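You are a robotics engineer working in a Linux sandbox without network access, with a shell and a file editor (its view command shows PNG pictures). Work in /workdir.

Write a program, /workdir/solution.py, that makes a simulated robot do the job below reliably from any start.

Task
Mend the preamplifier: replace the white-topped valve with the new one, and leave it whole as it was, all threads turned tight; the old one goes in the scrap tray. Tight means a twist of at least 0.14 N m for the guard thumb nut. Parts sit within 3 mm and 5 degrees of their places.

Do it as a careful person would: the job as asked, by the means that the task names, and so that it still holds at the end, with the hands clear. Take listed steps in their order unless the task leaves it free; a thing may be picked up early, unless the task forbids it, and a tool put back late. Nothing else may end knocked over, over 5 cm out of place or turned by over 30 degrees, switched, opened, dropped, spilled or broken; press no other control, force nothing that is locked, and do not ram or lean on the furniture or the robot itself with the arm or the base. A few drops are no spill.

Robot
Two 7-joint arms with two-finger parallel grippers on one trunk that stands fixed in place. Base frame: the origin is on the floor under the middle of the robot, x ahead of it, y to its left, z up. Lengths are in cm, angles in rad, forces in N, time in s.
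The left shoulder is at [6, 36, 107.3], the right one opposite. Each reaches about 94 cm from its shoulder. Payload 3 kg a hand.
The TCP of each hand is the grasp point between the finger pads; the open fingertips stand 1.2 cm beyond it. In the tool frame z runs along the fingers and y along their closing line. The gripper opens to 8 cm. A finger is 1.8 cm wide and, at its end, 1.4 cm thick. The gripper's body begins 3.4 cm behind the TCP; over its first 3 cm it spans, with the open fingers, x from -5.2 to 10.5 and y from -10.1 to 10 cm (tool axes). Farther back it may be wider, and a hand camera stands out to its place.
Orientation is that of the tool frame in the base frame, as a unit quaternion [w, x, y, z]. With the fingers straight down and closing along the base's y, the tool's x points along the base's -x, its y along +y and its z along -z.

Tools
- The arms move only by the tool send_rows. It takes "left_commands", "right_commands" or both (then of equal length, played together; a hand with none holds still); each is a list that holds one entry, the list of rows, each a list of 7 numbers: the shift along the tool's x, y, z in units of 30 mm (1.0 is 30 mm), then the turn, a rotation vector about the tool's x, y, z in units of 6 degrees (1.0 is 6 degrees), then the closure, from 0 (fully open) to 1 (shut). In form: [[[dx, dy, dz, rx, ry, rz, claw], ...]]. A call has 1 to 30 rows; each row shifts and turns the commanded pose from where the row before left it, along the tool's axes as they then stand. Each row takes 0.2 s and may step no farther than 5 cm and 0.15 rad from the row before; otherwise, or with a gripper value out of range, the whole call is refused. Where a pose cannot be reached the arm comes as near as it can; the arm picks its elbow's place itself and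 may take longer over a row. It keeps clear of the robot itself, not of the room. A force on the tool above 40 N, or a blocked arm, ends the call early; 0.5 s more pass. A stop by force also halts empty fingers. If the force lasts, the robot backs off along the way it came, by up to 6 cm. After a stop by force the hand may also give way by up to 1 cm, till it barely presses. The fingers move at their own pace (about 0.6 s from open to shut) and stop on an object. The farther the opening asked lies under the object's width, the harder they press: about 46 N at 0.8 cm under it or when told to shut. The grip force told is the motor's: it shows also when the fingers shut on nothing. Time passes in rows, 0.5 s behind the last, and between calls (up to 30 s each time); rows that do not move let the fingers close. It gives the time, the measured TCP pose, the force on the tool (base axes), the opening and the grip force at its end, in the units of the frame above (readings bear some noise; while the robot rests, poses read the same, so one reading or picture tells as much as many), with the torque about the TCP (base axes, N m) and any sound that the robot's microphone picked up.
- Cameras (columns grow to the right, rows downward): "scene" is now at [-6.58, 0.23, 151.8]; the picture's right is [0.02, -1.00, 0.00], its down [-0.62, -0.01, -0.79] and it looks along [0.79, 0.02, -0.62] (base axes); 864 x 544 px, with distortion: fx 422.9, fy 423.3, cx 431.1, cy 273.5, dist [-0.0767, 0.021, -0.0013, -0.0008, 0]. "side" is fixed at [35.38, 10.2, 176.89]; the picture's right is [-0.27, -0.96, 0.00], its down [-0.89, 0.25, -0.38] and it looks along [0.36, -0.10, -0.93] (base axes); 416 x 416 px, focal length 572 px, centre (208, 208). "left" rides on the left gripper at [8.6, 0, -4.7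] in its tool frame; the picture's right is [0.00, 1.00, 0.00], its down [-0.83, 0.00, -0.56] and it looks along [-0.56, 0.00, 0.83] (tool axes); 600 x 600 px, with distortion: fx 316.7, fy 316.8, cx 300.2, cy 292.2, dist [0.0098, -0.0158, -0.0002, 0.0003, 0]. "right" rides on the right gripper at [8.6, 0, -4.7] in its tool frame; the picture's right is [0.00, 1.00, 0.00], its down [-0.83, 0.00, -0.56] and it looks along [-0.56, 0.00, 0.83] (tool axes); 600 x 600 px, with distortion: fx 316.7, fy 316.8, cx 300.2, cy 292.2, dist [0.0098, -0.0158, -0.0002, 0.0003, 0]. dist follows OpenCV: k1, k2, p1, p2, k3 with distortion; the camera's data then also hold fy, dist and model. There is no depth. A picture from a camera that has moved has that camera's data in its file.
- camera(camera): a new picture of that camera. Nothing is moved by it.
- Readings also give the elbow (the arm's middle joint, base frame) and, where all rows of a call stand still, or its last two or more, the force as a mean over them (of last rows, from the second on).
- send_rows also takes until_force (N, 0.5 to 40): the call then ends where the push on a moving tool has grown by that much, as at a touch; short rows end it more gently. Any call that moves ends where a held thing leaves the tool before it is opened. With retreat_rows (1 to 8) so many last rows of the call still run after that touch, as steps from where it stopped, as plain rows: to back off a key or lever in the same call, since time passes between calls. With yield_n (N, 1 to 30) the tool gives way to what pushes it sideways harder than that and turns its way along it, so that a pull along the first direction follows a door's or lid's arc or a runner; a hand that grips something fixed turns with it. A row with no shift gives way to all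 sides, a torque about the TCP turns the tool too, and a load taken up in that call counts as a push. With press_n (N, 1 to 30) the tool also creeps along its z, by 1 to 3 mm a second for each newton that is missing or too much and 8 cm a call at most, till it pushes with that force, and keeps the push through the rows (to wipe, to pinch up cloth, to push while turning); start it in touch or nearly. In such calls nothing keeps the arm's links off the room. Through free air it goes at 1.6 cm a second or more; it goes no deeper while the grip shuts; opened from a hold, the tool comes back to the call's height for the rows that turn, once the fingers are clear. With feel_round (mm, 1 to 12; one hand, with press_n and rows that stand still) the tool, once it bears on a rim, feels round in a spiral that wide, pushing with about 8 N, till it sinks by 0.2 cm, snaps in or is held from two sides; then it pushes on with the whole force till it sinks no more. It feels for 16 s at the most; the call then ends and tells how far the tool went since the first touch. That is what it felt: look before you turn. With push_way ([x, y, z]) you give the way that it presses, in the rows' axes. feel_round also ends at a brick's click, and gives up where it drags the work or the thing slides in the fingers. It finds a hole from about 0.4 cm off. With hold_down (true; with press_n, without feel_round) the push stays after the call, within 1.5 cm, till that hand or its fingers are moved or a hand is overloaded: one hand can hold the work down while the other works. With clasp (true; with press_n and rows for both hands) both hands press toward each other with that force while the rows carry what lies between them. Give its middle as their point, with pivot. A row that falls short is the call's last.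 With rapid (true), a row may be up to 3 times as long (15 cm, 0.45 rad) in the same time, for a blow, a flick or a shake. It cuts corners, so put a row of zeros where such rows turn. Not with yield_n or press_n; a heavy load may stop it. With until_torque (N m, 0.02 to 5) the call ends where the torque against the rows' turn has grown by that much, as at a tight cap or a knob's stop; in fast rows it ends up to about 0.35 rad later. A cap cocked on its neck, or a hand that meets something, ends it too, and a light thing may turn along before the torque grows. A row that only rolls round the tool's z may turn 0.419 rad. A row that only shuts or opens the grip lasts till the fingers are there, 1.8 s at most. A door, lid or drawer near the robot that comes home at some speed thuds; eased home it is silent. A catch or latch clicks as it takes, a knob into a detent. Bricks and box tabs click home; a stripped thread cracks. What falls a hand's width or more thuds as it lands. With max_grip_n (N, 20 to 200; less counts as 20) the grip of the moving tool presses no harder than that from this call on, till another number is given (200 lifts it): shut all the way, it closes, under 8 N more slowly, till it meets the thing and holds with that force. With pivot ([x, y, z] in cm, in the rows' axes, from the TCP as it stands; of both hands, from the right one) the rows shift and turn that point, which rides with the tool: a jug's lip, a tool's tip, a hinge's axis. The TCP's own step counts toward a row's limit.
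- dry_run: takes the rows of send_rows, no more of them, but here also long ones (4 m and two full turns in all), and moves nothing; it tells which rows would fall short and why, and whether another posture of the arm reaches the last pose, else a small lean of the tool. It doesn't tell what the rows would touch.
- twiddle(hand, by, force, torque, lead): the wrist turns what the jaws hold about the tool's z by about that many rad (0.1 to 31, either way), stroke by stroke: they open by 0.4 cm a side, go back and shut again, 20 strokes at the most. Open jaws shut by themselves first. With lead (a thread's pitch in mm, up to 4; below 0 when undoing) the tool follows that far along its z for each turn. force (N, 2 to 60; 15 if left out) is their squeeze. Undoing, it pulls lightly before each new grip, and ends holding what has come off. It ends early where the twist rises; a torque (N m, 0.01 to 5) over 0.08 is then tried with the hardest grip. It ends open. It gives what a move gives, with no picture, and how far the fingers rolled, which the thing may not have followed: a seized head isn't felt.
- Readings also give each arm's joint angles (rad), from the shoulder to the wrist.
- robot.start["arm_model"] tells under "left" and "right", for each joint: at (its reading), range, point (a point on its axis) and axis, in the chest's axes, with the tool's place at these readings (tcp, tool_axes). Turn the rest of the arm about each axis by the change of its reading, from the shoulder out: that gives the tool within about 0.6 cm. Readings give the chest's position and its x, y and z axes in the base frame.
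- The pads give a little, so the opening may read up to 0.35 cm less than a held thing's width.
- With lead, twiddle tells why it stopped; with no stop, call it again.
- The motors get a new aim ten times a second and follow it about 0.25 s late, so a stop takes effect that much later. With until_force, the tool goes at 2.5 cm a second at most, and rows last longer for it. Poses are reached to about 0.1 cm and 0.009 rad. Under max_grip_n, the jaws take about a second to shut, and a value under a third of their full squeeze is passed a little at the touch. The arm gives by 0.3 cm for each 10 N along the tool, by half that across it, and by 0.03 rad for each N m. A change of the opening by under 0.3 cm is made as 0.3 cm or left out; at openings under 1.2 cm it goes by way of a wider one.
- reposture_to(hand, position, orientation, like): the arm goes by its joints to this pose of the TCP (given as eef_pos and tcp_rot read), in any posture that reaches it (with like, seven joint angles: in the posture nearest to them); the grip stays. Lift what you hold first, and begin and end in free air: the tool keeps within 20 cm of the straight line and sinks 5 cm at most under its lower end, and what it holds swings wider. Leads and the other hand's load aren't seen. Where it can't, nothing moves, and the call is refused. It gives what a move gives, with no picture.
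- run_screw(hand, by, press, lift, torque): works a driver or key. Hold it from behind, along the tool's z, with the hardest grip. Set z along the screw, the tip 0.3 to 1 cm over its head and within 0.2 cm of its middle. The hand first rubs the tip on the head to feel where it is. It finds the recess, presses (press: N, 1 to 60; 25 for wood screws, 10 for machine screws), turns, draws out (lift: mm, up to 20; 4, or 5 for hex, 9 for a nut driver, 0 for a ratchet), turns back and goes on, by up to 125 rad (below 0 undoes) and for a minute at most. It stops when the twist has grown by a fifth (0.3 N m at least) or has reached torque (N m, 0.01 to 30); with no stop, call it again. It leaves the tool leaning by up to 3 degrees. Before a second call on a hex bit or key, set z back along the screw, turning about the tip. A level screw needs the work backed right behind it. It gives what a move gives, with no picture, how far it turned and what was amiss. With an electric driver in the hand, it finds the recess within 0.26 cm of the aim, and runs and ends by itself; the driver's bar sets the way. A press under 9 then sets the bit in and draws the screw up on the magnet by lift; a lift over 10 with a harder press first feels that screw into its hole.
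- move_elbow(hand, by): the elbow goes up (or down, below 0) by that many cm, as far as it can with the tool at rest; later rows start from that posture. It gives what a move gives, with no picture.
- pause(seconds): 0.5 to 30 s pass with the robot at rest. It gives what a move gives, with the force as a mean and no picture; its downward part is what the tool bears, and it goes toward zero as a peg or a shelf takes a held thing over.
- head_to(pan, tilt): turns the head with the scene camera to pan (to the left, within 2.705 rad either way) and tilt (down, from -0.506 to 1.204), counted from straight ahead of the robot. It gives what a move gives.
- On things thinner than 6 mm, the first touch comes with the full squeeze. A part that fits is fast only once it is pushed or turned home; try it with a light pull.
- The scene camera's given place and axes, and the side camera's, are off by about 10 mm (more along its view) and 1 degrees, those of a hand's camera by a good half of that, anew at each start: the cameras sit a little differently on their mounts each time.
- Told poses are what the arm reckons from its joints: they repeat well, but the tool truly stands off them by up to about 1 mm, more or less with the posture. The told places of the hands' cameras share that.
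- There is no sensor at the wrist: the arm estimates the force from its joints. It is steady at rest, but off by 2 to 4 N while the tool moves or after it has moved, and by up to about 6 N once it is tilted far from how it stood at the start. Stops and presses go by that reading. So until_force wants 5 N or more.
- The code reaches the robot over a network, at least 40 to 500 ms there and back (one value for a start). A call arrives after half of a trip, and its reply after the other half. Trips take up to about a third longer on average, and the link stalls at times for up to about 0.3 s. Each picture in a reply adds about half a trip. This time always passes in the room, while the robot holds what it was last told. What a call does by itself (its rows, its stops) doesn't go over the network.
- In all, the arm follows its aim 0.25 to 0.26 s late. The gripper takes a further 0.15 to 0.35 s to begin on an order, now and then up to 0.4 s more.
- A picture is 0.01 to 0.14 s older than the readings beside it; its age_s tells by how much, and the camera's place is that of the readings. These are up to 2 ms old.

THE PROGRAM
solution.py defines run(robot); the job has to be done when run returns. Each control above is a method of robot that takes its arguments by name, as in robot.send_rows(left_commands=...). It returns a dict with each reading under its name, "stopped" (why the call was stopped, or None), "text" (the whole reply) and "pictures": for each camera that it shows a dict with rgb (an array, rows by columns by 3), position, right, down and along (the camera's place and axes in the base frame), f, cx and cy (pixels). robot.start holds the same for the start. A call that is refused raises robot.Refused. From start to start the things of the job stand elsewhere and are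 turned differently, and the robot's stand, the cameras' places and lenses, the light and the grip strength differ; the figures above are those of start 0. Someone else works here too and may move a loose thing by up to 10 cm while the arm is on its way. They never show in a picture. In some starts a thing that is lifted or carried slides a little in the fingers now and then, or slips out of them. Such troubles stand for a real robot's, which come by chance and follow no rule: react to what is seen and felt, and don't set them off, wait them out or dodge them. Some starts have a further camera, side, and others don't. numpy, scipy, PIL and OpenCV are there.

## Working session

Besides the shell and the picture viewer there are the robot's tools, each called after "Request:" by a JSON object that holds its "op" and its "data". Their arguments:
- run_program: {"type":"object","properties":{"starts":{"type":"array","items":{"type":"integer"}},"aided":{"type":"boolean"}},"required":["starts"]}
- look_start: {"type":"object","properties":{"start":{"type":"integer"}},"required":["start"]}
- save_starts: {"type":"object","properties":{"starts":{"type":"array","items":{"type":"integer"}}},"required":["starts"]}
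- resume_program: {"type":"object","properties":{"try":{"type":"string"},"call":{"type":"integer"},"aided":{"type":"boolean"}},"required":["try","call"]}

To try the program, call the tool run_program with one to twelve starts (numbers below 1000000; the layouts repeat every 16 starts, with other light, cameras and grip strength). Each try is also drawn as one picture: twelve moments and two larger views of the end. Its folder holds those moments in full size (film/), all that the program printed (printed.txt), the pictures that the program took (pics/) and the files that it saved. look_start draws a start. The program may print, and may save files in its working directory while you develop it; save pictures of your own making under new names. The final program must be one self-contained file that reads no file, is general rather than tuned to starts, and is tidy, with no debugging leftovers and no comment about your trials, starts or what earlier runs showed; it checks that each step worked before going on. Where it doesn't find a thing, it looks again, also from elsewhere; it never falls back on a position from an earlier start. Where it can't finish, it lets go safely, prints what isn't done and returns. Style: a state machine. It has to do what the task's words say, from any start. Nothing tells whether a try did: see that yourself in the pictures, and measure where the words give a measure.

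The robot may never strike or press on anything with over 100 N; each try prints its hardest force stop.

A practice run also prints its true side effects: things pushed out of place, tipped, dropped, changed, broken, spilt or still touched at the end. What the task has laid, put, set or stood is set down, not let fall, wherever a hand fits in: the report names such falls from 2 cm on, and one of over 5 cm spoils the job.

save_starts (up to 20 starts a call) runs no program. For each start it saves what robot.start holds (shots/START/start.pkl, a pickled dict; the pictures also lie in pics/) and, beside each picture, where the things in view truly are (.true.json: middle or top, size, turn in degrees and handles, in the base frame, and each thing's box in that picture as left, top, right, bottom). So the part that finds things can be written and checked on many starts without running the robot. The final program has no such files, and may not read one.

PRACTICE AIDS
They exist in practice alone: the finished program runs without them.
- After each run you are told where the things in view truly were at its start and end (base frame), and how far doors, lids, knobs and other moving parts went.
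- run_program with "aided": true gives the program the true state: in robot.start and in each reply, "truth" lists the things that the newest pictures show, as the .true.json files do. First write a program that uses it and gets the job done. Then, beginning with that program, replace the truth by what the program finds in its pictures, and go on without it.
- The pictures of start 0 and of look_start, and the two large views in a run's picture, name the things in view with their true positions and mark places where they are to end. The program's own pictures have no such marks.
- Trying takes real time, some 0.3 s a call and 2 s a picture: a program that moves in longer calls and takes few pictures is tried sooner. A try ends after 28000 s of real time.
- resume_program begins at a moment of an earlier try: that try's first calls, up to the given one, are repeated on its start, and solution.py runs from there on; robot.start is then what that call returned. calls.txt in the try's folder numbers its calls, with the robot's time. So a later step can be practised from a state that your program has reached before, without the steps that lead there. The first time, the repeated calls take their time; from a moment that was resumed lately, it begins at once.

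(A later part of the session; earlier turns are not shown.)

```bash
cd /workdir; sed -n 1,330p src/60_job.py
```

```text
# ---------------------------------------------------------------- the job


def crosswise(z, pitch, roll=0.0, short=0.2, flip=0, cost=0.0, slack=0.8):
    """A grip from above across a lying valve, z along it.

    The hand leans to the pins by `pitch`; unless it is flipped round, its camera is on the dome's side.
    """
    T = frame((0, 0, z), EZ, -EY, EX) @ turn(EX, roll) @ turn(EY, pitch) @ turn(EZ, flip) @ shift(z=-short)
    return Grip(T, 2.75, cost, slack)


def astride(z, gap, pitch, roll, spin, cost=0.0):
    """The parted fingertips set on a lying valve: one on either side of its top or, spun round, both along it."""
    over = np.sqrt((1.53 if z < 3.4 else 1.39) ** 2 - (gap / 2 * np.cos(np.radians(spin))) ** 2)
    T = crosswise(z, 0, roll, short=over).pose @ turn(EY, pitch) @ shift(0.9 * np.sign(pitch), 0, -1.2) @ turn(EZ, spin)
    return Grip(T, gap, cost + abs(roll) / 15 + abs(pitch) / 60 + 2.2 - gap, 0.0)


def bearings_on(kind, points):
    """Ways to bear on points on top of a part as it rests: with both fingertips, or with one of the open hand."""
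    ways = itertools.product(points, range(0, 360, 15), (-20, 0, 20, 40), ((0.4, 0), (7.8, -4.65), (7.8, 4.65)))
    return [Grip(inv(kind.rest) @ pose(point) @ turn(EZ, yaw) @ turn(EY, lean) @ DOWN
                 @ shift(0.9 * np.sign(lean), aside, -1.2),
                 gap, abs(lean) / 60 + np.linalg.norm(point[:2]) / 10 + abs(aside) / 15, 0.0)
            for point, yaw, lean, (gap, aside) in ways]


def upending(z, width, spin, lie, taking, putting):
    """A grip across a round part that has toppled by `lie` degrees. The hand takes it at one lean and sets it down at
    another, which turns it by about a quarter; it settles by itself for what is left of that."""
    T = shift(z=z) @ turn(EZ, spin) @ turn(EY, taking - lie) @ DOWN @ shift(0.2, 0, -0.66)
    return Grip(T, width, rest=turn(EY, lie + putting - taking) @ turn(EZ, -spin) @ shift(z=-z))


NUT_GRIPS = from_above(1.6, 2.05)
PLATE_GRIPS = from_above(1.35, 4.36, (90, 270))
SHIELD_GRIPS = from_above(6.2, 3.85) + from_above(7.5, 3.85, cost=0.6) + from_above(8.3, 3.85, cost=1.5)
VALVE_GRIPS = from_above(6.1, 2.75, range(0, 360, 10))
VALVE_BY_TOP = from_above(6.1, 2.75, [180])[0]
VALVE_BY_BASE = Grip(frame((-0.5, 0, 2.4), -EZ, EY, EX), 3.08, 1.0)
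VALVE_CROSSWISE = [crosswise(z, pitch, flip=flip, cost=cost + 0.1 * abs(z - 5.9) + 0.3 * (slack < 1), slack=slack)
                   for z in (5.3, 5.9, 6.7) for slack in (1.8, 0.8)
                   for pitch, flip, cost in ((-12, 0, 0.0), (0, 0, 0.1), (-46, 180, 0.4))]
PINCHES = [Pinch(VALVE, 2.9, (-2.4, 0, 1.65), (2.8, 0, 1.43), (0, 180), roll=20),
           Pinch(NUT, 2.05, (0, 0, 1.0), (0, 0, 1.0), range(0, 360, 3), roll=15),
           Pinch(UPTURNED_NUT, 2.05, (0, 0, 0.6), (0, 0, 0.6), range(0, 360, 3), roll=15),
           Pinch(LYING_NUT, 2.05, (0.1, 0, 1.05), (0.1, 0, 1.05), (0, 180), roll=20, skew=18),
           Pinch(LYING_NUT, 1.5, (-0.1, 0, 1.05), (-0.1, 0, 1.05), (90, 270), roll=12, skew=12),
           Pinch(PLATE, 4.36, (0, -5, 0.6), (0, 5, 0.6), (90, 270)),
           Pinch(SHIELD, 3.85, (0, 0, 3), (0, 0, 7.5), range(0, 360, 3)),
           Pinch(LYING_SHIELD, 3.85, (-3.2, 0, 1.92), (3.2, 0, 1.92), (0, 180), roll=20)]
BEARINGS = {VALVE: [astride(z, gap, *angles, max(0, 2.8 - z)) for z in (1.9, 2.3, 2.8, 4.4, 6.2) for gap in (1.4, 2.2)
                    for angles in itertools.product(range(-42, 49, 6), range(-18, 19, 6), (0, 180))]
            + [astride(5.2, 1.4, 0, roll, spin, 2.0) for roll in (-22, -11, 0, 11, 22) for spin in (90, 270)],
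            NUT: bearings_on(NUT, [(0, 0, 1.51)]), UPTURNED_NUT: bearings_on(UPTURNED_NUT, [(0, 0, 1.51)]),
            LYING_NUT: bearings_on(LYING_NUT, [(0.1, 0, 2.1)]),
            PLATE: bearings_on(PLATE, lattice([0], (-2.5, 2.5, -5, 5), [0.98])),
            LYING_SHIELD: bearings_on(LYING_SHIELD, lattice((0, -2.5, 2.5), [0], [3.84]))}
UPENDING = {LYING_NUT: [upending(0.95, 2.05, 0, 90, 52, -20), upending(0.95, 2.05, 180, -90, -20, 52)],
            UPTURNED_NUT: [upending(0.5, 2.05, spin, 180, *leans)
                           for spin in range(0, 360, 30) for leans in ((52, -20), (-20, 52))],
            LYING_SHIELD: [upending(7, 3.85, 0, 90, 46, -44), upending(7, 3.85, 180, -90, -20, 70)]}

ON_STUD = Socket(0.6)
OVER_STUDS = Socket(2.1, (0, 0.7, -0.7, 1.4, -1.4))
OVER_VALVE = Socket(8.4)
INTO_SOCKET = Socket(1.4, (0, 14, -14))
INTO_HOLDER = Socket(1.4)
THREAD, PITCH_MM = 0.5, 0.8
TIGHT = 0.22  # N m: the 0.14 that is asked for, and a margin for the arm's estimate of it
# The hand's yaw, tilt and roll (degrees) and the camera's distance for each view that calibrates a camera.
ROUND_OF_VIEWS = (0, 25, 0, 23), (70, 0, 0, 18), (0, 0, -20, 23), (-70, 0, 0, 18), (-130, 0, 0, 23)


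class State(Enum):
    SURVEY = "find the parts"
    STAND_VALVE = "stand the new valve in the holder"
    UNDO_NUTS = "undo the thumb nuts"
    LIFT_PLATE = "take off the guard plate"
    LIFT_SHIELD = "take off the shield"
    SCRAP_VALVE = "put the old valve in the scrap tray"
    FIT_VALVE = "fit the new valve"
    FIT_SHIELD = "put the shield back"
    FIT_PLATE = "put the guard plate back"
    TIGHTEN_NUTS = "tighten the thumb nuts"
    INSPECT = "check the work"
    DONE = "done"


class Job(Worker):
    """The state machine. Each state's method does what is still missing of its step and names the next state."""

    def __init__(self, robot):
        self.amp, self.tray, self.holder = Part("preamplifier", AMP), Part("scrap tray", TRAY), Part("holder", HOLDER)
        self.new, self.old = Part("new valve", VALVE), Part("old valve", VALVE, self.amp, shift(z=4.6), scrap=True)
        self.shield = Part("shield", SHIELD, self.amp, shift(z=CHASSIS_TOP))
        self.plate = Part("guard plate", PLATE, self.amp, shift(z=13.42))
        self.nuts = [Part("left nut", NUT, self.amp, shift(0, STUD_Y, 14.4)),
                     Part("right nut", NUT, self.amp, shift(0, -STUD_Y, 14.4))]
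        self.fast, self.tries, self.refused = set(), Counter(), robot.Refused
        parts = [self.amp, self.tray, self.holder, self.new, self.old, self.shield, self.plate, *self.nuts]
        super().__init__(robot, parts)

    def run(self, state=State.SURVEY):
        steps = {State.SURVEY: self.survey, State.STAND_VALVE: self.stand_valve, State.UNDO_NUTS: self.undo_nuts,
                 State.LIFT_PLATE: self.lift_plate, State.LIFT_SHIELD: self.lift_shield,
                 State.SCRAP_VALVE: self.scrap_valve, State.FIT_VALVE: self.fit_valve,
                 State.FIT_SHIELD: self.fit_shield, State.FIT_PLATE: self.fit_plate,
                 State.TIGHTEN_NUTS: self.tighten_nuts, State.INSPECT: self.inspect}
        trouble = None
        while state is not State.DONE:
            self.tries[state] += 1
            self.room.whim = 0.12 * max(0, self.tries[state] - 3)
            if self.tries[state] > 15:
                break
            try:
                if trouble:
                    self.recover(state, trouble)
                state, trouble = steps[state](), None
            except (Trouble, self.refused) as error:
                print(f"Trying to {state.value}: {error}")
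                trouble = error
        self.finish(state)

    def seats(self, part):
        """Where a part may come to sit when it falls."""
        if part in (self.old, self.new):
            taken = [valve.parent for valve in (self.old, self.new)]
            seats = Seat(self.holder, IN_HOLDER), Seat(self.amp, self.old.seat)
            return [seat for seat in seats if seat.base not in taken]
        if part is self.shield:
            others = [(shift(y=y) @ part.seat, (0.35, 0.35, 0.1, 0, 0, 0)) for y in (-STUD_Y, STUD_Y)]
        elif part is self.plate:
            others = [(raised(part.seat, 1.4), (0.4, 0.6, 0.6, 7, 7, 5))]
        else:
            others = [(raised(part.seat, THREAD),), (raised(part.seat, 1.1), (0.3, 0.3, 0.1, 8, 8, 0))]
        return [Seat(self.amp, part.seat), *(Seat(self.amp, *other) for other in others)]

    def sits(self, part, within):
        """Whether a part is in its own place on the preamplifier, or at most that far above it."""
        return part.parent is self.amp and np.linalg.norm((part.local - part.seat)[:3, 3]) < within

    def recover(self, state, trouble):
        """Gets the hands free and finds out where things are now."""
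        for arm in self.arms:
            with suppress(Replan):
                self.check_hold(arm)
            if not self.room.load(arm) and arm.claw == 1:
                arm.jaws(max(arm.gap + 1.8, 3.9))
        self.back_out()
        if state is State.SURVEY or isinstance(trouble, Replan) and not any(part.lost for part in self.room.parts):
            return
        self.try_each(self.put_in_seat, self.put_on_bench)
        for valve in self.riders(self.holder) if self.holder.lost and self.room.whim else ():
            self.drop(valve)
        missing = [part for part in self.room.parts if part.lost]
        views = [view for part in missing if part.dropped for view in self.look_below(part, self.seats(part))]
        self.holder.kind = FULL_HOLDER if self.riders(self.holder) else HOLDER
        self.take_stock(self.amp.pose[:3, 3], views)
        for part in missing:
            if part.dropped and part.known:
                part.lost = True
                views = self.look_closely(part.middle)
                if views:
                    self.seek(views, part, 4, 0.38)

    def try_each(self, *steps):
        for arm, step in itertools.product(self.arms, steps):
            with suppress(Trouble, self.refused):
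                self.back_out()
                step(arm)
        self.back_out()

    def finish(self, state):
        """Sets down whatever is held, clears the hands and tells what is left to do."""
        with suppress(Trouble, self.refused):
            self.try_each(self.put_in_seat, self.put_on_bench, self.put_on_bench, self.lower_load, self.go_home)
        left = [step.value for step in itertools.dropwhile(lambda step: step is not state, State)][:-1]
        print("Not done: " + "; ".join(left) if left else "The preamplifier is mended.")

    def put_in_seat(self, arm):
        """Stands a valve that is held by its top in the holder or the socket."""
        part = self.room.load(arm)
        upright = part and part.kind is VALVE and self.grips[part].pose[2, 2] < -0.99
        for base, local, _ in self.seats(part) if upright else ():
            goal = self.best_goal(part, all_round(base.pose @ local, 15 if base is self.holder else 360), 4)
            if base.known and goal is not None:
                return self.let_go(part, base, self.feel_in(part, base, inv(base.pose) @ goal, INTO_HOLDER), 5)

    def put_on_bench(self, arm):
        if self.room.load(arm):
            self.set_aside(self.room.load(arm))

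    def lower_load(self, arm):
        part = self.room.load(arm)
        over_bench = part and self.room.inset(part.middle) > 2
        if over_bench and arm.feel(raised(arm.pose, self.room.height - arm.pose[2, 3]), 0.4):
            self.let_go(part, None, None, 6)

    # ------------------------------------------------------------ finding the parts

    def pair(self, arm, T):
        views = []
        for y in (-2.5, 2.5):
            self.travel(arm, T @ shift(y=y))
            views.append(arm.picture())
        return views

    def find_amp(self):
        """Finds the bench and the preamplifier on it, roughly. Gives the arm that saw it and its pictures."""
        for arm, y in zip(self.arms * 2, (18, -12, 42, -40)):
            pair = self.pair(arm, pose((50, y, 120)) @ turn(EY, -15) @ DOWN)
            with suppress(Trouble):
                self.room.chart([pair], pair)
                places = lattice(np.arange(0, 45, 0.5), np.arange(-35, 35, 0.5), [0])
                places += *arm.pose[:2, 3], self.room.height
                T, rating = search(pair, AMP, places, [], self.carried(self.amp))
                if rating > 0.4:
                    self.amp.attach(None, T)
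                    return arm, pair
        raise Trouble("the preamplifier is not in sight")

    def calibrate(self, views, spread):
        """Learns from views all round the preamplifier how their camera sits on the hand, and where that truly is."""
        camera = views[0].camera
        for _ in range(3):
            bodies = [part.body for part in (self.amp, *self.riders(self.amp))]
            move, support = fit(views, bodies, self.amp.pose, (0.6, 0.6, spread, 0, 0, 1.5), camera=camera)
            self.amp.pose = move @ self.amp.pose
            if support > 0.48:
                return
            camera.fix = np.eye(4)
        raise Trouble("the views of the preamplifier do not agree")

    def survey(self):
        for part in self.room.parts:
            part.lost = part.parent is None
        first, pair = self.find_amp()
        pairs, rounds, heights = [pair], [], []
        for arm in (first, self.other(first)):
            aside = min(27, arm.side_room - 17.5 - arm.side * self.amp.pose[1, 3]) * arm.side
            pairs.append(self.pair(arm, pose(self.amp.pose[:3, 3] + (-9, aside, 29)) @ turn(EY, -10) @ DOWN))
            views = [view for pair in pairs for view in pair if view.camera is arm.camera]
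            for yaw, tilt, roll, far in ROUND_OF_VIEWS:
                target = carry(self.amp.pose, (1, 0, 9))
                views.append(self.gaze(arm, target, yaw * arm.side, far, tilt, roll * arm.side))
            rounds.append([view for view in views if view])
            self.calibrate(rounds[-1], 0.6)
            heights.append(self.amp.pose[2, 3])
        self.amp.local[2, 3] = np.mean(heights)
        for views in rounds[::-1]:
            self.calibrate(views, 0)
        views = rounds[0] + rounds[1]
        self.room.chart(pairs, views, np.mean(heights))
        self.take_stock(self.amp.pose[:3, 3], [pair[0] for pair in pairs[1:]] + views[5:9:2])
        self.need(*self.room.parts)
        self.room.chart(pairs, views, np.mean(heights))
        return State.STAND_VALVE

    # ------------------------------------------------------------ the valves

    def pick_up(self, part):
        """Gets a part that lies about into a hand by any grip. One that is hemmed in has to be drawn out first."""
        self.need(part)
        pinches = [pinch for pinch in PINCHES if pinch.kind is part.kind.level]
        for arm in sorted(self.arms, key=lambda arm: np.linalg.norm(arm.shoulder - part.middle)):
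            if part.parent or self.take(part, self.roomiest(arm, part, pinches), arms=[arm], lifts=(3, 0)):
                return
        self.drag(part, [grip for pinch in pinches for grip in pinch.samples], BEARINGS.get(part.kind.level, []))
        raise Replan(f"the {part.name} had to be drawn out")

    def set_aside(self, part):
        self.park(part, [(self.tray.middle, 15), (self.holder.middle, 9)])

    def hand_over(self, valve, grip):
        """Passes a valve from one hand to the other: one holds its top and the other its base."""
        giver, taker = valve.parent, self.other(valve.parent)
        upper = taker if grip is VALVE_BY_TOP else giver
        valve.pose = giver.pose @ inv(self.grips[valve].pose) if grip is VALVE_BY_TOP else valve.pose
        if grip is VALVE_BY_BASE:
            valve.local = valve.local @ turn(EZ, heading(inv(valve.local)[:3, 0]))
        places = lattice(np.arange(-14, 7, 3), np.arange(-32, 13, 4), (4, 6, 9, 12, 18, 24)) + self.amp.pose[:3, 3]
        meetings = np.concatenate([pose(places) @ turn(EY, -lean) @ turn(EX, -tilt * upper.side)
                                   for lean in (0, 25) for tilt in (35, 50)]) @ turn(EZ, 90 * upper.side)
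        rating = -6 * Hazard(self.room, giver).at(meetings) - (meetings[:, 2, 3] - self.room.height) / 16
        rating[gaps([(VALVE.shapes, np.eye(4))], meetings, self.room.obstacles(giver, self.arms))[0] < 3] = -np.inf
        for arm, T, gap in ((giver, inv(valve.local) @ shift(z=-6), grip.opening), (giver, inv(valve.local), giver.gap),
                            (taker, grip.pose @ shift(z=-7), grip.opening), (taker, grip.pose, grip.opening)):
            usable = rating > -np.inf
            if usable.any():
                rating[usable] += self.room.ease(arm, meetings[usable] @ T, gap, 0, [valve, *self.arms]) / 2
        if rating.max() == -np.inf:
            raise Trouble("the hands can't meet")
        self.travel(giver, meetings[rating.argmax()] @ inv(valve.local))
        taker.jaws(grip.opening)
        self.travel(taker, valve.pose @ grip.pose @ shift(z=-7), alone=False)
        self.look(giver)
        taker.settle(valve.pose @ grip.pose @ shift(z=-7))
        self.way_out = taker, taker.pose[:3, 3]
        taker.creep(valve.pose @ grip.pose)
        opening = self.grips[valve].opening
        self.close_on(taker, valve, grip)
        giver.jaws(opening)
        self.way_out = giver, carry(giver.pose, (0, 0, -6))
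        self.back_out()
        self.look(taker)

    def into_holder(self, goals):
        self.holder.kind = HOLDER
        goal = self.best_goal(self.new, goals, 4)
        if goal is None:
            self.set_aside(self.new)
            raise Replan("the holder can't be reached with that grip")
        goal = self.feel_in(self.new, self.holder, inv(self.holder.pose) @ goal, INTO_HOLDER)
        self.let_go(self.new, self.holder, goal, 5)
        self.holder.kind = FULL_HOLDER

    def lay_handier(self, valve, ways):
        """Picks up an awkwardly lying valve anyhow and lays it down to suit one of the ways (an arm and its grips)."""
        self.pick_up(valve)
        self.park(valve, [(self.holder.middle, 9)],
                  lambda goals: self.suit(valve, goals, ways) - np.abs(goals[:, 1, 2]) / 2)

    def stand_valve(self):
        valve, seats = self.new, all_round(self.holder.pose @ IN_HOLDER)
        if valve.parent in (self.holder, self.amp):
            return State.UNDO_NUTS
        self.need(valve, self.holder)
        placer = self.nearest_arm(self.holder.middle)
```

```bash
cd /workdir; sed -n 330,581p src/60_job.py
```

```text
        placer = self.nearest_arm(self.holder.middle)
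        fitting = self.rate(placer, valve, seats, VALVE_CROSSWISE, 4).max(1) > -np.inf
        ways = [(placer, list(itertools.compress(VALVE_CROSSWISE, fitting))), (self.other(placer), [VALVE_BY_BASE])]
        if valve.parent and not self.holds(valve, (*VALVE_CROSSWISE, VALVE_BY_BASE, VALVE_BY_TOP)):
            self.lay_handier(valve, ways)
        if not any(self.take(valve, grips, seats if arm is placer else (), [arm]) for arm, grips in ways):
            self.lay_handier(valve, ways)
            return State.STAND_VALVE
        if self.has_slid(valve) > 0.7 and self.grips[valve] is not VALVE_BY_TOP:
            self.lay_handier(valve, ways)
            return State.STAND_VALVE
        if self.grips[valve] is VALVE_BY_BASE:
            self.hand_over(valve, VALVE_BY_TOP)
        self.into_holder(all_round(self.holder.pose @ IN_HOLDER))
        return State.UNDO_NUTS

    def scrap_valve(self):
        valve, taker = self.old, self.nearest_arm(self.tray.middle)
        over_tray = (np.abs(carry(inv(self.tray.pose), valve.middle)) < TRAY_INSIDE)[:2].all()
        if valve.parent is self.tray or valve.lost or valve.dropped and over_tray:
            if self.tray_is_filled():
                valve.attach(self.tray)
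                self.room.parts[:] = [part for part in self.room.parts if part is not valve]
                return State.FIT_VALVE
            self.drop(valve)
            self.room.parts[:] = dict.fromkeys([*self.room.parts, valve])
            raise Trouble("the old valve is not in the tray")
        self.need(self.tray)
        ways = [(arm, [VALVE_BY_BASE]) for arm in (taker, self.other(taker))]
        if valve.parent and not self.take(valve, VALVE_GRIPS, arms=[self.other(taker)], lifts=(5, 0)):
            raise Trouble("no grip suits the old valve")
        if not any(self.take(valve, grips, arms=[arm]) for arm, grips in ways):
            self.pick_up(valve)
        if valve.parent is not taker and self.holds(valve, [VALVE_BY_BASE, *VALVE_GRIPS]):
            self.hand_over(valve, VALVE_BY_TOP if self.holds(valve, [VALVE_BY_BASE]) else VALVE_BY_BASE)
        arm, goal = valve.parent, self.place_in_tray(valve)
        if goal is None:
            self.lay_handier(valve, ways)
            return State.SCRAP_VALVE
        local = inv(self.tray.pose) @ goal
        self.travel(arm, raised(goal @ inv(valve.local), 5))
        self.review(arm, self.tray)
        arm.settle(raised(self.tray.pose @ local @ inv(valve.local), 5))
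        self.way_out = arm, arm.pose[:3, 3]
        arm.creep(self.tray.pose @ local @ inv(valve.local))
        self.let_go(valve, self.tray, None, 8)
        self.room.parts.remove(valve)
        return State.SCRAP_VALVE

    def place_in_tray(self, valve):
        """The lowest pose within the tray's walls at which the fingers can open over its rim."""
        low, high = np.array([(-1.3, -0.9, 2.9, -30, -10, -30), (1.3, 0.9, 5.2, 30, 25, 30)])
        squarely = itertools.product([0.3], [0], np.arange(3.0, 5.0, 0.1), [0], (4, 8, 12, -8, -28, -36, -44), (0, 180))
        rows = np.vstack([list(squarely), self.room.dice.uniform(low, high, (2500, 6))])
        yaw, dip, roll = rows.T[3:]
        places = pose(rows[:, :3]) @ turn(EZ, yaw) @ turn(EY, 90 + dip) @ turn(EZ, roll) @ shift(z=-4.1)
        P = places[:, :3, :3] @ VALVE.skin.T + places[:, :3, 3:]
        fingers = carry(inv(valve.local), skin(finger_shapes(self.grips[valve].opening), 9))
        inside = ((np.abs(P[:, :2]).max(2) < TRAY_INSIDE[:2] - 0.35).all(1) & (P[:, 2].min(1) > TRAY_INSIDE[2] + 0.5)
                  & ((places[:, 2, :3] @ fingers.T).min(1) + places[:, 2, 3] > TRAY_RIM + 0.35))
        costs = (np.abs(rows - (0.3, 0, 0, 0, 12, 0)) @ (0.4, 0.3, 2.0, 0.01, 0.03, 0.01))[inside]
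        goals = np.concatenate([self.tray.pose @ turn(EZ, yaw) @ places[inside] for yaw in (0, 180)])
        return self.best_goal(valve, goals, 4, np.tile(costs, 2))

    def tray_is_filled(self):
        """Whether something covers a good part of the tray's red floor."""
        arm = self.nearest_arm(self.tray.middle)
        for yaw in (0, 50 * arm.side):
            view = self.gaze(arm, self.tray.middle, yaw, 20)
            if view:
                self.review(arm, self.tray, view)
                floor = carry(self.tray.pose, lattice(np.linspace(-5, 5, 21), np.linspace(-2.5, 2.5, 11), [2.0]))
                if view.tint("red", floor[view.shows(floor)]).mean() < 0.87:
                    return True
        return False

    def find_stripe(self, arm):
        """Looks round the valve in the holder till two views agree on its stripe, and turns its model's -x to that."""
        valve, yaws, sightings = self.new, [yaw * arm.side for yaw in (0, 75, -75, -135, 130, 35, -40)], []
        for _ in range(12):
            view = yaws and self.gaze(arm, carry(valve.pose, (0, 0, 3)), yaws.pop(0), 17)
            if not view:
                continue
            T, support = self.measure([self.review(arm, self.holder, view)], valve, 0.1)
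            if support > 0.25:
                valve.pose = T
            angle, square = stripe(view, valve.pose, self.room.bodies([valve]))
            if angle is None:
                continue
            angle, yaw = angle + heading(valve.pose[:3, 0]) - 180, heading(-arm.pose[:3, 0])
            agreeing = [(a, s) for a, s, y in sightings if abs(wrap(a - angle)) < 14 and abs(wrap(y - yaw)) > 12]
            if agreeing:
                weights = np.array([(s - 0.4) ** 3 for _, s in [(angle, square), *agreeing]])
                angle += weights @ [0, *(wrap(a - angle) for a, _ in agreeing)] / weights.sum()
                valve.pose = valve.pose @ turn(EZ, angle - heading(valve.pose[:3, 0]))
                return True
            sightings.append((angle, square, yaw))
            yaws[:0] = [angle] if abs(wrap(angle - yaw)) > 20 else [yaw - 22 * np.sign(wrap(yaw - angle) or 1)]
        return False

    def fit_valve(self):
        valve, seat = self.new, self.old.seat
        if valve in self.fast:
            return State.FIT_SHIELD
        if valve.parent is self.amp and not self.take(valve, VALVE_GRIPS):
            raise Trouble("the loose valve can't be reached")
        if valve.parent in self.arms:
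            self.into_holder(all_round(self.holder.pose @ IN_HOLDER))
        if valve.parent is not self.holder:
            return State.STAND_VALVE
        found = self.find_stripe(self.nearest_arm(valve.middle))
        if not (found and self.take(valve, VALVE_GRIPS, [self.amp.pose @ seat])):
            goals = [valve.pose @ turn(EZ, yaw) for yaw in (-135, -90, 90, 135, 180)]
            if not self.take(valve, VALVE_GRIPS, goals):
                raise Trouble("no grip suits the valve in the holder")
            self.into_holder(goals)
            return State.FIT_VALVE
        self.holder.kind = HOLDER
        goal = self.feel_in(valve, self.amp, seat, INTO_SOCKET)
        self.snap_home(valve, (27, 30))
        self.fast.add(valve)
        self.let_go(valve, self.amp, goal, 5)
        return State.FIT_SHIELD

    # ------------------------------------------------------------ the guard

    def is_aside(self, part):
        flat = part.parent is None and part.known and not part.kind.propped
        return flat and part.pose[2, 3] - part.kind.rest[2, 3] < self.room.height + 0.3

    def reach_for_nut(self, nut):
        choice = self.choose(nut, NUT_GRIPS, joint_room=1.5)
        if choice is None:
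            raise Trouble(f"the {nut.name} can't be reached")
        self.reach_for(choice[0], nut, choice[1])
        return choice

    def undo_nuts(self):
        for nut in self.nuts:
            if nut.parent is self.amp:
                arm, grip = self.reach_for_nut(nut)
                replies = (arm.twiddle(by=-12.5, force=20, torque=0.5, lead=-PITCH_MM) for _ in range(6))
                if not any("come off" in reply["text"] for reply in replies):
                    raise Trouble(f"the {nut.name} does not come off")
                nut.pose = arm.pose @ inv(grip.pose)
                self.close_on(arm, nut, grip)
                self.lift(arm, 3)
            self.take_off(nut, NUT_GRIPS, 3)
        return State.LIFT_PLATE

    def take_off(self, part, grips, lift):
        if not self.is_aside(part):
            if part.parent is None:
                self.pick_up(part)
            elif not self.take(part, grips, lifts=(lift, 0)):
                raise Trouble(f"the {part.name} can't be reached")
            self.set_aside(part)

    def lift_plate(self):
        self.take_off(self.plate, PLATE_GRIPS, 4)
        return State.LIFT_SHIELD

    def lift_shield(self):
        self.take_off(self.shield, SHIELD_GRIPS, 11.5)
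        return State.SCRAP_VALVE

    def rearrange(self, part, grips):
        """Lays a part down anew, so that it can be taken by one of the grips; one that has toppled is turned over."""
        if not self.take(part, UPENDING.get(part.kind, []), lifts=(3, 0)):
            self.pick_up(part)
        grips = UPENDING.get(part.kind, grips)
        ways = [(self.nearest_arm(self.amp.middle), grips[::1 + len(grips) // 7])]
        self.park(part, [(self.holder.middle, 6)], lambda goals: self.suit(part, goals, ways))

    def put_back(self, part, grips, seats, socket, joint_room=0.45):
        """Fetches a part and lowers it onto a seat of the first list that can be reached. It stays in the hand."""
        for locals_ in seats if part.kind is part.kinds[0] else ():
            goals = [self.amp.pose @ local for local in locals_]
            if self.take(part, grips, goals, lifts=(4, socket.depth + 2)) and self.holds(part, grips):
                goal = self.best_goal(part, goals, socket.depth + 2, 0.0, joint_room)
                if goal is not None:
                    return self.feel_in(part, self.amp, inv(self.amp.pose) @ goal, socket)
        self.rearrange(part, grips)
        raise Replan(f"the {part.name} had to be laid down anew")

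    def fit_shield(self):
        shield = self.shield
        if shield not in self.fast:
            if shield.parent is self.amp:
                self.take(shield, SHIELD_GRIPS, lifts=(11.5, 0))
            goal = self.put_back(shield, SHIELD_GRIPS, ([shield.seat], all_round(shield.seat, 45)), OVER_VALVE)
            self.snap_home(shield, (18, 27, 30))
            self.fast.add(shield)
            self.let_go(shield, self.amp, goal, 4.5)
        return State.FIT_PLATE

    def fit_plate(self):
        plate = self.plate
        if not self.sits(plate, 0.45):
            goal = self.put_back(plate, PLATE_GRIPS, ([plate.seat], all_round(plate.seat, 180)), OVER_STUDS)
            self.let_go(plate, self.amp, goal, 4)
        return State.TIGHTEN_NUTS

    def proves_tight(self, arm):
        """Turns the nut between the fingers slowly with the hardest grip; a tight one resists almost at once."""
        arm.jaws(0)
        stopped = arm.play(path(arm.pose, arm.pose @ turn(EZ, 22), degrees=0.8)[0], until_torque=TIGHT)
        arm.jaws(NUT_GRIPS[0].opening)
        return bool(stopped) and "torque" in stopped

    def tighten_nuts(self):
        for nut in sorted(self.nuts[::-1], key=lambda nut: (nut.parent not in self.arms, self.tries[nut] // 5)):
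            if nut in self.fast:
                continue
            self.tries[nut] += 1
            if self.sits(nut, THREAD + 0.35):
                arm = self.reach_for_nut(nut)[0]
            else:
                self.put_back(nut, NUT_GRIPS, [all_round(raised(nut.seat, THREAD), 30)], ON_STUD, 1.5)
                arm = nut.parent
                if self.has_slid(nut) > 0.3:
                    hand = nut.pose @ self.grips[nut].pose
                    arm.jaws(self.grips[nut].opening)
                    arm.move(hand)
            nut.attach(self.amp, self.amp.pose @ nut.seat)
            for done in range(6):
                reply = arm.twiddle(by=12.5 if done < 3 else 6, force=35, torque=TIGHT, lead=PITCH_MM)
                if (reply["stopped"] or done > 2) and self.proves_tight(arm):
                    break
            else:
                raise Trouble(f"the {nut.name} does not come tight")
            self.fast.add(nut)
            self.back_out()
        return State.INSPECT

    def inspect(self):
        """Looks at the finished guard from two sides: each of its parts has to sit as low as it did."""
        arm = self.nearest_arm(self.amp.middle)
        views = list(filter(None, [self.gaze(arm, carry(self.amp.pose, (0, 0, 13)), yaw, 17, 20) for yaw in (-25, 25)]))
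        for view in views[-1:]:
            self.review(arm, self.amp, view)
        for part in (self.plate, *self.nuts) if views else ():
            move, support = fit(views, [part.body], part.pose, (0.1, 0.1, 0.3, 0, 0, 0), self.room.bodies([part]))
            if support < 0.3 or move[2, 3] > 0.35:
                self.fast.discard(part)
                print(f"The {part.name} does not look seated.")
                return State.TIGHTEN_NUTS
        return State.DONE


def run(robot):
    Job(robot).run()
```

```bash
cd /workdir; cat src/40_room.py; cat dev/replay.py
```

```text
# ---------------------------------------------------------------- the bench and the free air above it

ROOMY = 2.2


def thin_out(P, size):
    """One point for each occupied cell, and how many fell in it."""
    codes = np.floor(P / size).astype(int) @ (1, 2000, 4000000)
    _, cell, counts = np.unique(codes, return_inverse=True, return_counts=True)
    return np.column_stack([np.bincount(cell, P[:, k]) for k in range(3)]) / counts[:, None], counts


def without_specks(P, link=2.0, least=25):
    """The points that belong to a cluster of some size."""
    pairs = KDTree(P).query_pairs(link, output_type="ndarray")
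    cluster = connected_components(coo_matrix((np.ones(len(pairs)), pairs.T), (len(P),) * 2), directed=False)[1]
    return P[np.bincount(cluster)[cluster] >= least]


def extent(values):
    """Where values that lie densely begin and end; short dense runs don't count."""
    cell = (np.floor(values) - np.floor(values.min())).astype(int)
    counts = np.bincount(cell)
    dense = np.flatnonzero(binary_opening(counts > 0.45 * np.percentile(counts, 80), np.ones(7)))
    if not len(dense):
        raise Trouble("the bench is not in sight")
    return [np.median(values[cell == k]) for k in dense[[0, -1]]]


def gaps(groups, poses, P):
    """For each pose, the least distance from the points to each group of shapes there (6 at the most)."""
    least = np.full((len(groups), len(poses)), 6.0)
    corners = [carry(T, skin(shapes, 9))[..., None].astype(np.float32) for shapes, T in groups]
    bounds = [(Q.min(0) - 3, Q.max(0) + 3) for Q in corners]
    P = P.astype(np.float32)
    for first in range(0, len(poses) if len(P) else 0, 40):
        T = poses[first:first + 40].astype(np.float32)
        near = P[((P > T[:, :3, 3].min(0) - 30) & (P < T[:, :3, 3].max(0) + 30)).all(1)]
        local = T[:, :3, :3].swapaxes(1, 2) @ (near.T - T[:, :3, 3:])
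        for row, body, (lo, hi) in zip(least, groups, bounds):
            which, point = np.nonzero(((local > lo) & (local < hi)).all(1))
            np.minimum.at(row, first + which, distance([body], local[which, :, point]))
    return least


class Room:
    """What stands where: the bench, the job's parts, and everything else as a cloud of points."""

    def __init__(self, arms, parts):
        self.arms, self.parts = arms, parts
        self.height, self.corners, self.wood, self.clutter = 0.0, None, np.zeros((0, 3)), np.zeros((0, 3))
        self.whim, self.dice = 0.0, np.random.default_rng(0)

    def load(self, arm):
        return next((part for part in self.parts if part.parent is arm), None)

    def burden(self, arm):
        """The shapes of the hand's load and their pose in the hand, or None."""
        part = self.load(arm)
        return part and (part.kind.shapes, part.local)

    def bodies(self, but=()):
        """The parts that are known to stand somewhere."""
        return [part.body for part in self.parts if part.known and part.parent not in self.arms and part not in but]

    def chart(self, pairs, views, height=None):
        """Learns the bench and what stands on it from stereo pairs; the views weed out points in thin air.

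        Tall things may reach out of the pictures, so they are taken to be taller than they look.
        """
        P, counts = thin_out(np.vstack([stereo(*pair) for pair in pairs]), 1.0)
        P = P[(counts > 2) & (P[:, 2] > 45) & (P[:, 2] < 130)]
        if len(P) < 500:
            raise Trouble("the bench is not in sight")
        if height is None:
            levels = np.arange(45, 115, 0.25)
            height = levels[np.argmax([(np.abs(P[:, 2] - z) < 0.6).sum() for z in levels])]
        flat = thin_out(P[np.abs(P[:, 2] - height) < 1.0] * (1, 1, 0), 1.0)[0] + height * EZ
        front = extent(flat[:, 0])[0]
        right, left = extent(flat[flat[:, 0] < front + 14, 1])
        self.height, self.corners = height, np.array([(front, right), (np.percentile(flat[:, 0], 99), left)])
        self.wood = flat[self.inset(flat) > 0]
        for arm in self.arms:
            arm.elbow_room = max(abs(arm.shoulder[1]) + 9, (arm.side * self.corners[:, 1]).max() - 9.5)
        P = P[P[:, 2] > height + 1.6]
        P = P[distance(self.bodies(), P) > 2.0]
        for view in views:
            view.sort_colours(self.wood, self.bodies())
            bare = view.tint("wood", P, lambda image: cv2.erode(image, np.ones((7, 7), np.uint8))) > 0.8
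            P = P[~(view.shows(P) & bare)]
        P = without_specks(P) if len(P) else P
        tall = thin_out(P[P[:, 2] > height + 12], 2.0)[0]
        self.clutter = np.vstack([P, *(tall + more * EZ for more in (3, 6, 9))])

    def inset(self, P):
        """How far inside the bench's edges the points lie."""
        return np.minimum(P[..., :2] - self.corners[0], self.corners[1] - P[..., :2]).min(-1)

    def places(self, step, margin=0.0):
        """Places on the bench that are not out of reach."""
        P = lattice(*[np.arange(lo + margin, hi - margin, step) for lo, hi in self.corners.T], [self.height])
        return P[np.min([np.linalg.norm(P - arm.shoulder, axis=1) for arm in self.arms], 0) < 91]

    def vacant(self, places):
        """Which of the places have nothing tall standing on them."""
        tall = self.clutter[np.abs(self.clutter[:, 2] - self.height - 7.5) < 2.5]
        return KDTree(tall[:, :2]).query_ball_point(places[:, :2], 2.0, return_length=True) < 5

    def ledges(self, but):
        """Places on the flat tops of the parts."""
        tops = [carry(T, lattice(*[np.arange(lo + 0.25, hi, 0.5) for lo, hi in zip(s.lo[:2], s.hi)], [s.hi[2]]))
                for shapes, T in self.bodies(but) for s in shapes if isinstance(s, Box) and T[2, 2] > 0.9]
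        return np.vstack([np.zeros((0, 3)), *tops])

    def obstacles(self, arm, spare=()):
        skins = [carry(part.pose, part.kind.skin) for part in self.parts
                 if part.placed and part.parent is not arm and part not in spare]
        hands = [carry(other.pose, np.vstack([HAND_SKIN, skin(finger_shapes(other.gap), 1.0)]))
                 for other in self.arms if other is not arm and other not in spare]
        return np.vstack([self.clutter, *skins, *hands])

    def clearance(self, arm, poses, gap, load=None, spare=()):
        """How far the hand, its fingers and its load (shapes, pose in the hand) keep from everything, at each pose."""
        groups = [(HAND, np.eye(4)), (finger_shapes(gap), np.eye(4))] + ([load] if load else [])
        least = gaps(groups, poses, self.obstacles(arm, spare))
        for row, (shapes, T) in zip(least, groups):
            P = poses[:, :3, :3] @ carry(T, skin(shapes, 3)).T + poses[:, :3, 3:]
            row[:] = np.minimum(row, np.minimum(P[:, 2] - self.height, arm.side_room - arm.side * P[:, 1]).min(1))
        return least

    def forearm_room(self, arm, forearms):
        P = self.obstacles(arm, self.arms)
        near = KDTree(P).query(forearms, distance_upper_bound=12)[0] if len(P) else np.inf
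        return np.minimum(near, forearms[..., 2] - self.height).min(1) - 7.0

    def ease(self, arm, poses, gap, lift, spare=(), joint_room=0.45):
        """Rates poses that the hand comes down to from `lift` above: up to 3 where all is roomy, -inf where it can't.

        `whim` blurs the ratings, so that a step that keeps failing is tried in other ways.
        """
        poses, rating = np.array(poses), np.full(len(poses), -np.inf)
        near = np.flatnonzero(arm.stretch(poses) < 81)
        free = np.full((2, len(near)), 6.0)
        for up in np.linspace(0, lift, 3 if lift else 1):
            free = np.minimum(free, self.clearance(arm, raised(poses[near], up), gap, spare=spare))
            good = (free[0] > 0.4) & (free[1] > 0.05)
            near, free = near[good], free[:, good]
        if len(near):
            room, forearms = arm.reach(poses[near], lift)
            merit = 1.5 * np.minimum(free[0] / 2.5, 1) + 0.5 * np.minimum(free[1], 1) + np.minimum(room / joint_room, 1)
            rating[near] = np.where((room > 0.13) & (self.forearm_room(arm, forearms) > 0.5), merit, -np.inf)
        return rating + self.whim * self.dice.uniform(-1, 1, len(rating))

    def escape(self, arm, T):
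        """The small shifts that lead from a tight pose to where there is room, beginning with the pose itself."""
        steps, poses = unit(lattice((0, -1, 1), (0, -1, 1), (0, 1))), [T]
        for _ in range(9):
            trials = pose(steps) @ poses[-1]
            free = np.minimum(self.clearance(arm, trials, arm.gap, self.burden(arm)), ROOMY + 0.3)
            overreach = np.maximum(0, arm.stretch(trials) - 78.5)
            best = (free.min(0) + 0.3 * free.sum(0) + 0.1 * steps[:, 2] - 1.5 * overreach).argmax()
            if free[:, 0].min() > ROOMY or best == 0:
                break
            poses.append(trials[best])
        return poses

    def wriggle(self, arm):
        """Small shifts and turns that give the hand and the joints more room."""
        dice, load = np.random.default_rng(0), self.burden(arm)
        poses, q = [arm.pose], arm.reading("joint angles")
        for _ in range(14):
            moves = dice.uniform(-1, 1, (150, 6)) * np.repeat((1.0, 0.06), 3)
            moves[0] = 0
            trials = poses[-1] @ twist(moves)
            postures, room, forearms = arm.chain.step(np.tile(q, (150, 1)), trials)
            free = np.minimum(self.clearance(arm, trials, arm.gap, load), 4)
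            merit = (free.min(0) + 0.3 * free.sum(0) + 12 * np.minimum(room, 0.5) + 0.1 * trials[:, 2, 3]
                     + np.minimum(self.forearm_room(arm, forearms), 3)
                     + np.minimum(arm.elbow_room - 3 - arm.side * forearms[:, 0, 1], 0))
            best = np.where((free >= np.minimum(free[:, :1], 1.0)).all(0), merit, -np.inf).argmax()
            poses, q = [*poses, trials[best]], postures[best]
        return poses[1:]


class Hazard:
    """How bad it would be if a hand's load fell.

    It glances off the highest thing under it, and should land neither near the bench's edge nor among the clutter,
    nor in the tray unless it is scrap.
    """
    CELL = 0.75

    def __init__(self, room, arm):
        self.room, self.part = room, room.load(arm)
        self.points = thin_out(self.part.kind.skin, 1.2)[0]
        standing = [part for part in room.parts if part.placed and part.parent not in room.arms]
        traps = [carry(part.pose, TRAY.tints["red"]) for part in standing if part.kind is TRAY and not self.part.scrap]
        low = room.clutter[room.clutter[:, 2] < room.height + 8]
        self.traps = KDTree(np.vstack([low, *traps, arm.shoulder])[:, :2])
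        P = np.vstack([carry(part.pose, part.kind.skin) for part in standing])
        self.corner = P[:, :2].min(0) - 2
        cells = np.round((P[:, :2] - self.corner) / self.CELL).astype(int)
        self.relief = np.zeros(cells.max(0) + 3)
        np.maximum.at(self.relief, tuple(cells.T), P[:, 2] - room.height)

    def at(self, poses):
        """The hazard with the load at each of the poses."""
        P = poses[:, :3, :3] @ self.points.T + poses[:, :3, 3:]
        P, height = P[:, :2], np.abs(P[:, 2].mean(1) - self.room.height)
        tops = map_coordinates(self.relief, (P.swapaxes(0, 1) - self.corner[:, None, None]) / self.CELL, order=1)
        middle, contact = P.mean(2), (P * np.exp(tops)[:, None]).sum(2) / np.exp(tops).sum(1, keepdims=True)
        landing = middle + 0.35 * height[:, None] * np.clip((middle - contact) / P.std(2), -1, 1)
        scatter = 0.3 + 0.22 * height + 0.14 * tops.max(1)
        edge = 0.65 * np.exp(-np.maximum(0, self.room.inset(landing)) / scatter)
        overhang = np.clip(1 - self.room.inset(middle) / 3, 0, 2) / 2
        trap = 0.2 * np.exp(-self.traps.query(landing)[0] / 4.5)
        fall = (height / (27 if self.part.kind is VALVE else 48)) ** 4
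        return 0.015 + 0.01 * np.minimum(tops.max(1), 8) + edge + overhang + trap + fall

    def along(self, moves):
        """The hazard summed up along straight moves from where the load is."""
        hazards = [self.at(pose(u * moves) @ self.part.pose) for u in np.linspace(0, 1, 12)]
        return np.mean(hazards, 0) * np.linalg.norm(moves, axis=1)


class Trip:
    """The ways from where a hand is to a goal. Each is given by its via points and the full turns that it adds."""

    def __init__(self, room, arm, goal):
        self.room, self.arm, self.load = room, arm, room.burden(arm)
        self.hazard = self.load and Hazard(room, arm)
        (*self.way_out, self.start), (*self.way_in, self.goal) = (room.escape(arm, T) for T in (arm.pose, goal))
        self.ends = room.clearance(arm, np.array([self.start, self.goal]), arm.gap, self.load)

    def detours(self):
        a, b, spin = self.start[:3, 3], self.goal[:3, 3], swing(self.start, self.goal)[1]
        least, most = self.arm.chain.spin_range(self.arm.reading("joint angles"))
        laps = [n for n in (-1, 0, 1) if least - 1.2 < spin + 2 * np.pi * n < most + 1.2]
        vias, dice = [[]], self.room.dice
        for up, back in itertools.product((0, 3, 7, 12, 18, 26), (0, -6, 5, 12, 22)):
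            height = min(max(a[2], b[2]) + up, 126)
            c, d = (np.r_[p[:2] + back * unit(self.arm.shoulder[:2] - p[:2]), height] for p in (a, b))
            vias += [[(c, 0), (d, 1)], [(c, 0), (c, 1), (d, 1)], [(c, 0), (d, 0), (d, 1)], [((c + d) / 2, 0.5)]]
            if back > 0:
                vias.append([(a + 4 * EZ, 0), (c, 0), (d, 1), (b + 4 * EZ, 1)])
        for _ in range(300):
            aside, (along, shares) = dice.uniform((-4, -2, 0), (7, 2, 9)), np.sort(dice.beta(0.5, 0.5, (2, 2)))
            vias.append([(a + u * (b - a) + aside, share) for u, share in zip(along, shares)])
        return list(itertools.product(vias, laps))

    def legs(self, way):
        return path(self.start, self.goal, *way)

    def cost(self, way):
        """The length of a way. With a load, each step counts by its hazard."""
        poses = np.concatenate([self.start[None], *self.legs(way)])
        if not self.load:
            return len(poses)
        risk = self.hazard.at(poses @ self.load[1])
        steps = np.linalg.norm(np.diff(poses[:, :3] * (10, 10, 10, 1), axis=0), axis=(1, 2)) + 0.3
        return steps @ (risk[1:] + risk[:-1])

    def margin(self, way):
        """The least room along a way. Next to a tight end, as much as there is at that end counts as plenty."""
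        legs = self.legs(way)
        free = self.room.clearance(self.arm, np.concatenate(legs), self.arm.gap, self.load)
        for end, leg in zip(self.ends.T, (free[:, :len(legs[0])], free[:, -len(legs[-1]):])):
            leg[leg >= end[:, None] - 0.25] = np.inf
        return free.min()

    def poses(self, way):
        return [*self.way_out, self.start, *np.concatenate(self.legs(way)), *self.way_in[::-1]][1:]

    def suits_arm(self, way):
        _, room, forearms, _ = self.arm.trace(self.poses(way), self.arm.reading("joint angles"))
        least = np.where(np.arange(len(room)) < 8, np.clip(room[0] - 0.02, 0, 0.07), 0.07)
        return (room >= least).all() and self.room.forearm_room(self.arm, forearms).min() > 0

    def improve(self, way, wanted):
        """Adds, moves and merges via points for as long as that lowers the cost and keeps the wanted room."""
        dice, (via, laps), cost = self.room.dice, way, self.cost(way)
        for scatter in np.geomspace(6, 1, 400):
            points = np.array([np.r_[p, share] for p, share in [(self.start[:3, 3], 0), *via, (self.goal[:3, 3], 1)]])
            first = dice.integers(len(via) + 1)
            last = min(first + dice.choice((1, 2, 2, 3)), len(via) + 1)
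            near = first + 1 if last - first == 2 and dice.uniform() < 0.7 else dice.uniform(first, last)
            new = dice.normal(0, scatter, 4) * (0.7, 0.7, 1, 0.03)
            new += [np.interp(near, range(len(points)), column) for column in points.T]
            trial = [*via[:first], (new[:3], np.clip(new[3], *points[[first, last], 3])), *via[last - 1:]], laps
            if self.cost(trial) < 0.995 * cost and self.margin(trial) >= wanted and self.suits_arm(trial):
                via, cost = trial[0], self.cost(trial)
        return via, laps

    def plan(self):
        """The poses of the best way on which the arm stays clear of things and of its joints' ends, or None."""
        ways, margins = sorted(self.detours(), key=self.cost), {}
        for wanted, (k, way) in itertools.product((ROOMY, 1.0), enumerate(ways)):
            if k not in margins:
                margins[k] = self.margin(way)
            if margins[k] >= wanted:
                if self.suits_arm(way):
                    return self.poses(self.improve(way, min(margins[k], ROOMY)) if self.load else way)
                margins[k] = -np.inf
        return None


"""replays the survey of a clean run from its pictures: j, pic = replay(RUN)"""
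exec(open("/workdir/dev/off.py").read())
import json
def replay(run, survey=True):
    d = glob.glob(f"/workdir/runs/{run}*")[0]; n = int(d.split("start")[1]); j = Job(Fake(n))
    files = [f for f in sorted(glob.glob(d + "/pics/*.png")) if not os.path.basename(f).startswith("000")]
    def pic(f, gap=8.0):
        f = f if "/" in f else f"{d}/pics/{f}.png"
        p = json.load(open(f[:-4] + ".json")); p["rgb"] = cv2.imread(f)[..., ::-1]; arm = j.arms["right" in os.path.basename(f)]
        put(arm, frame(*(p[k] for k in ("position", "right", "down", "along"))) @ inv(MOUNT), arm.home_joints); arm.readings[f"{arm.name}_finger_gap"] = gap
        return View(p, arm.camera, arm.pose, gap)
    def picture(arm):
        f = files.pop(0); assert arm.name in os.path.basename(f), f
        return pic(f)
    def travel(s, arm, goal, alone=True): o = s.other(arm); put(o, o.home, o.home_joints)
    Arm.picture, Worker.travel = picture, travel
    _chart = Room.chart; j.charts = []
    def chart(s, *a): j.charts.append(a); _chart(s, *a)
    Room.chart = chart
    if survey: j.survey()
    Room.chart = _chart
    for a in j.arms: put(a, a.home, a.home_joints)
    return j, pic
```

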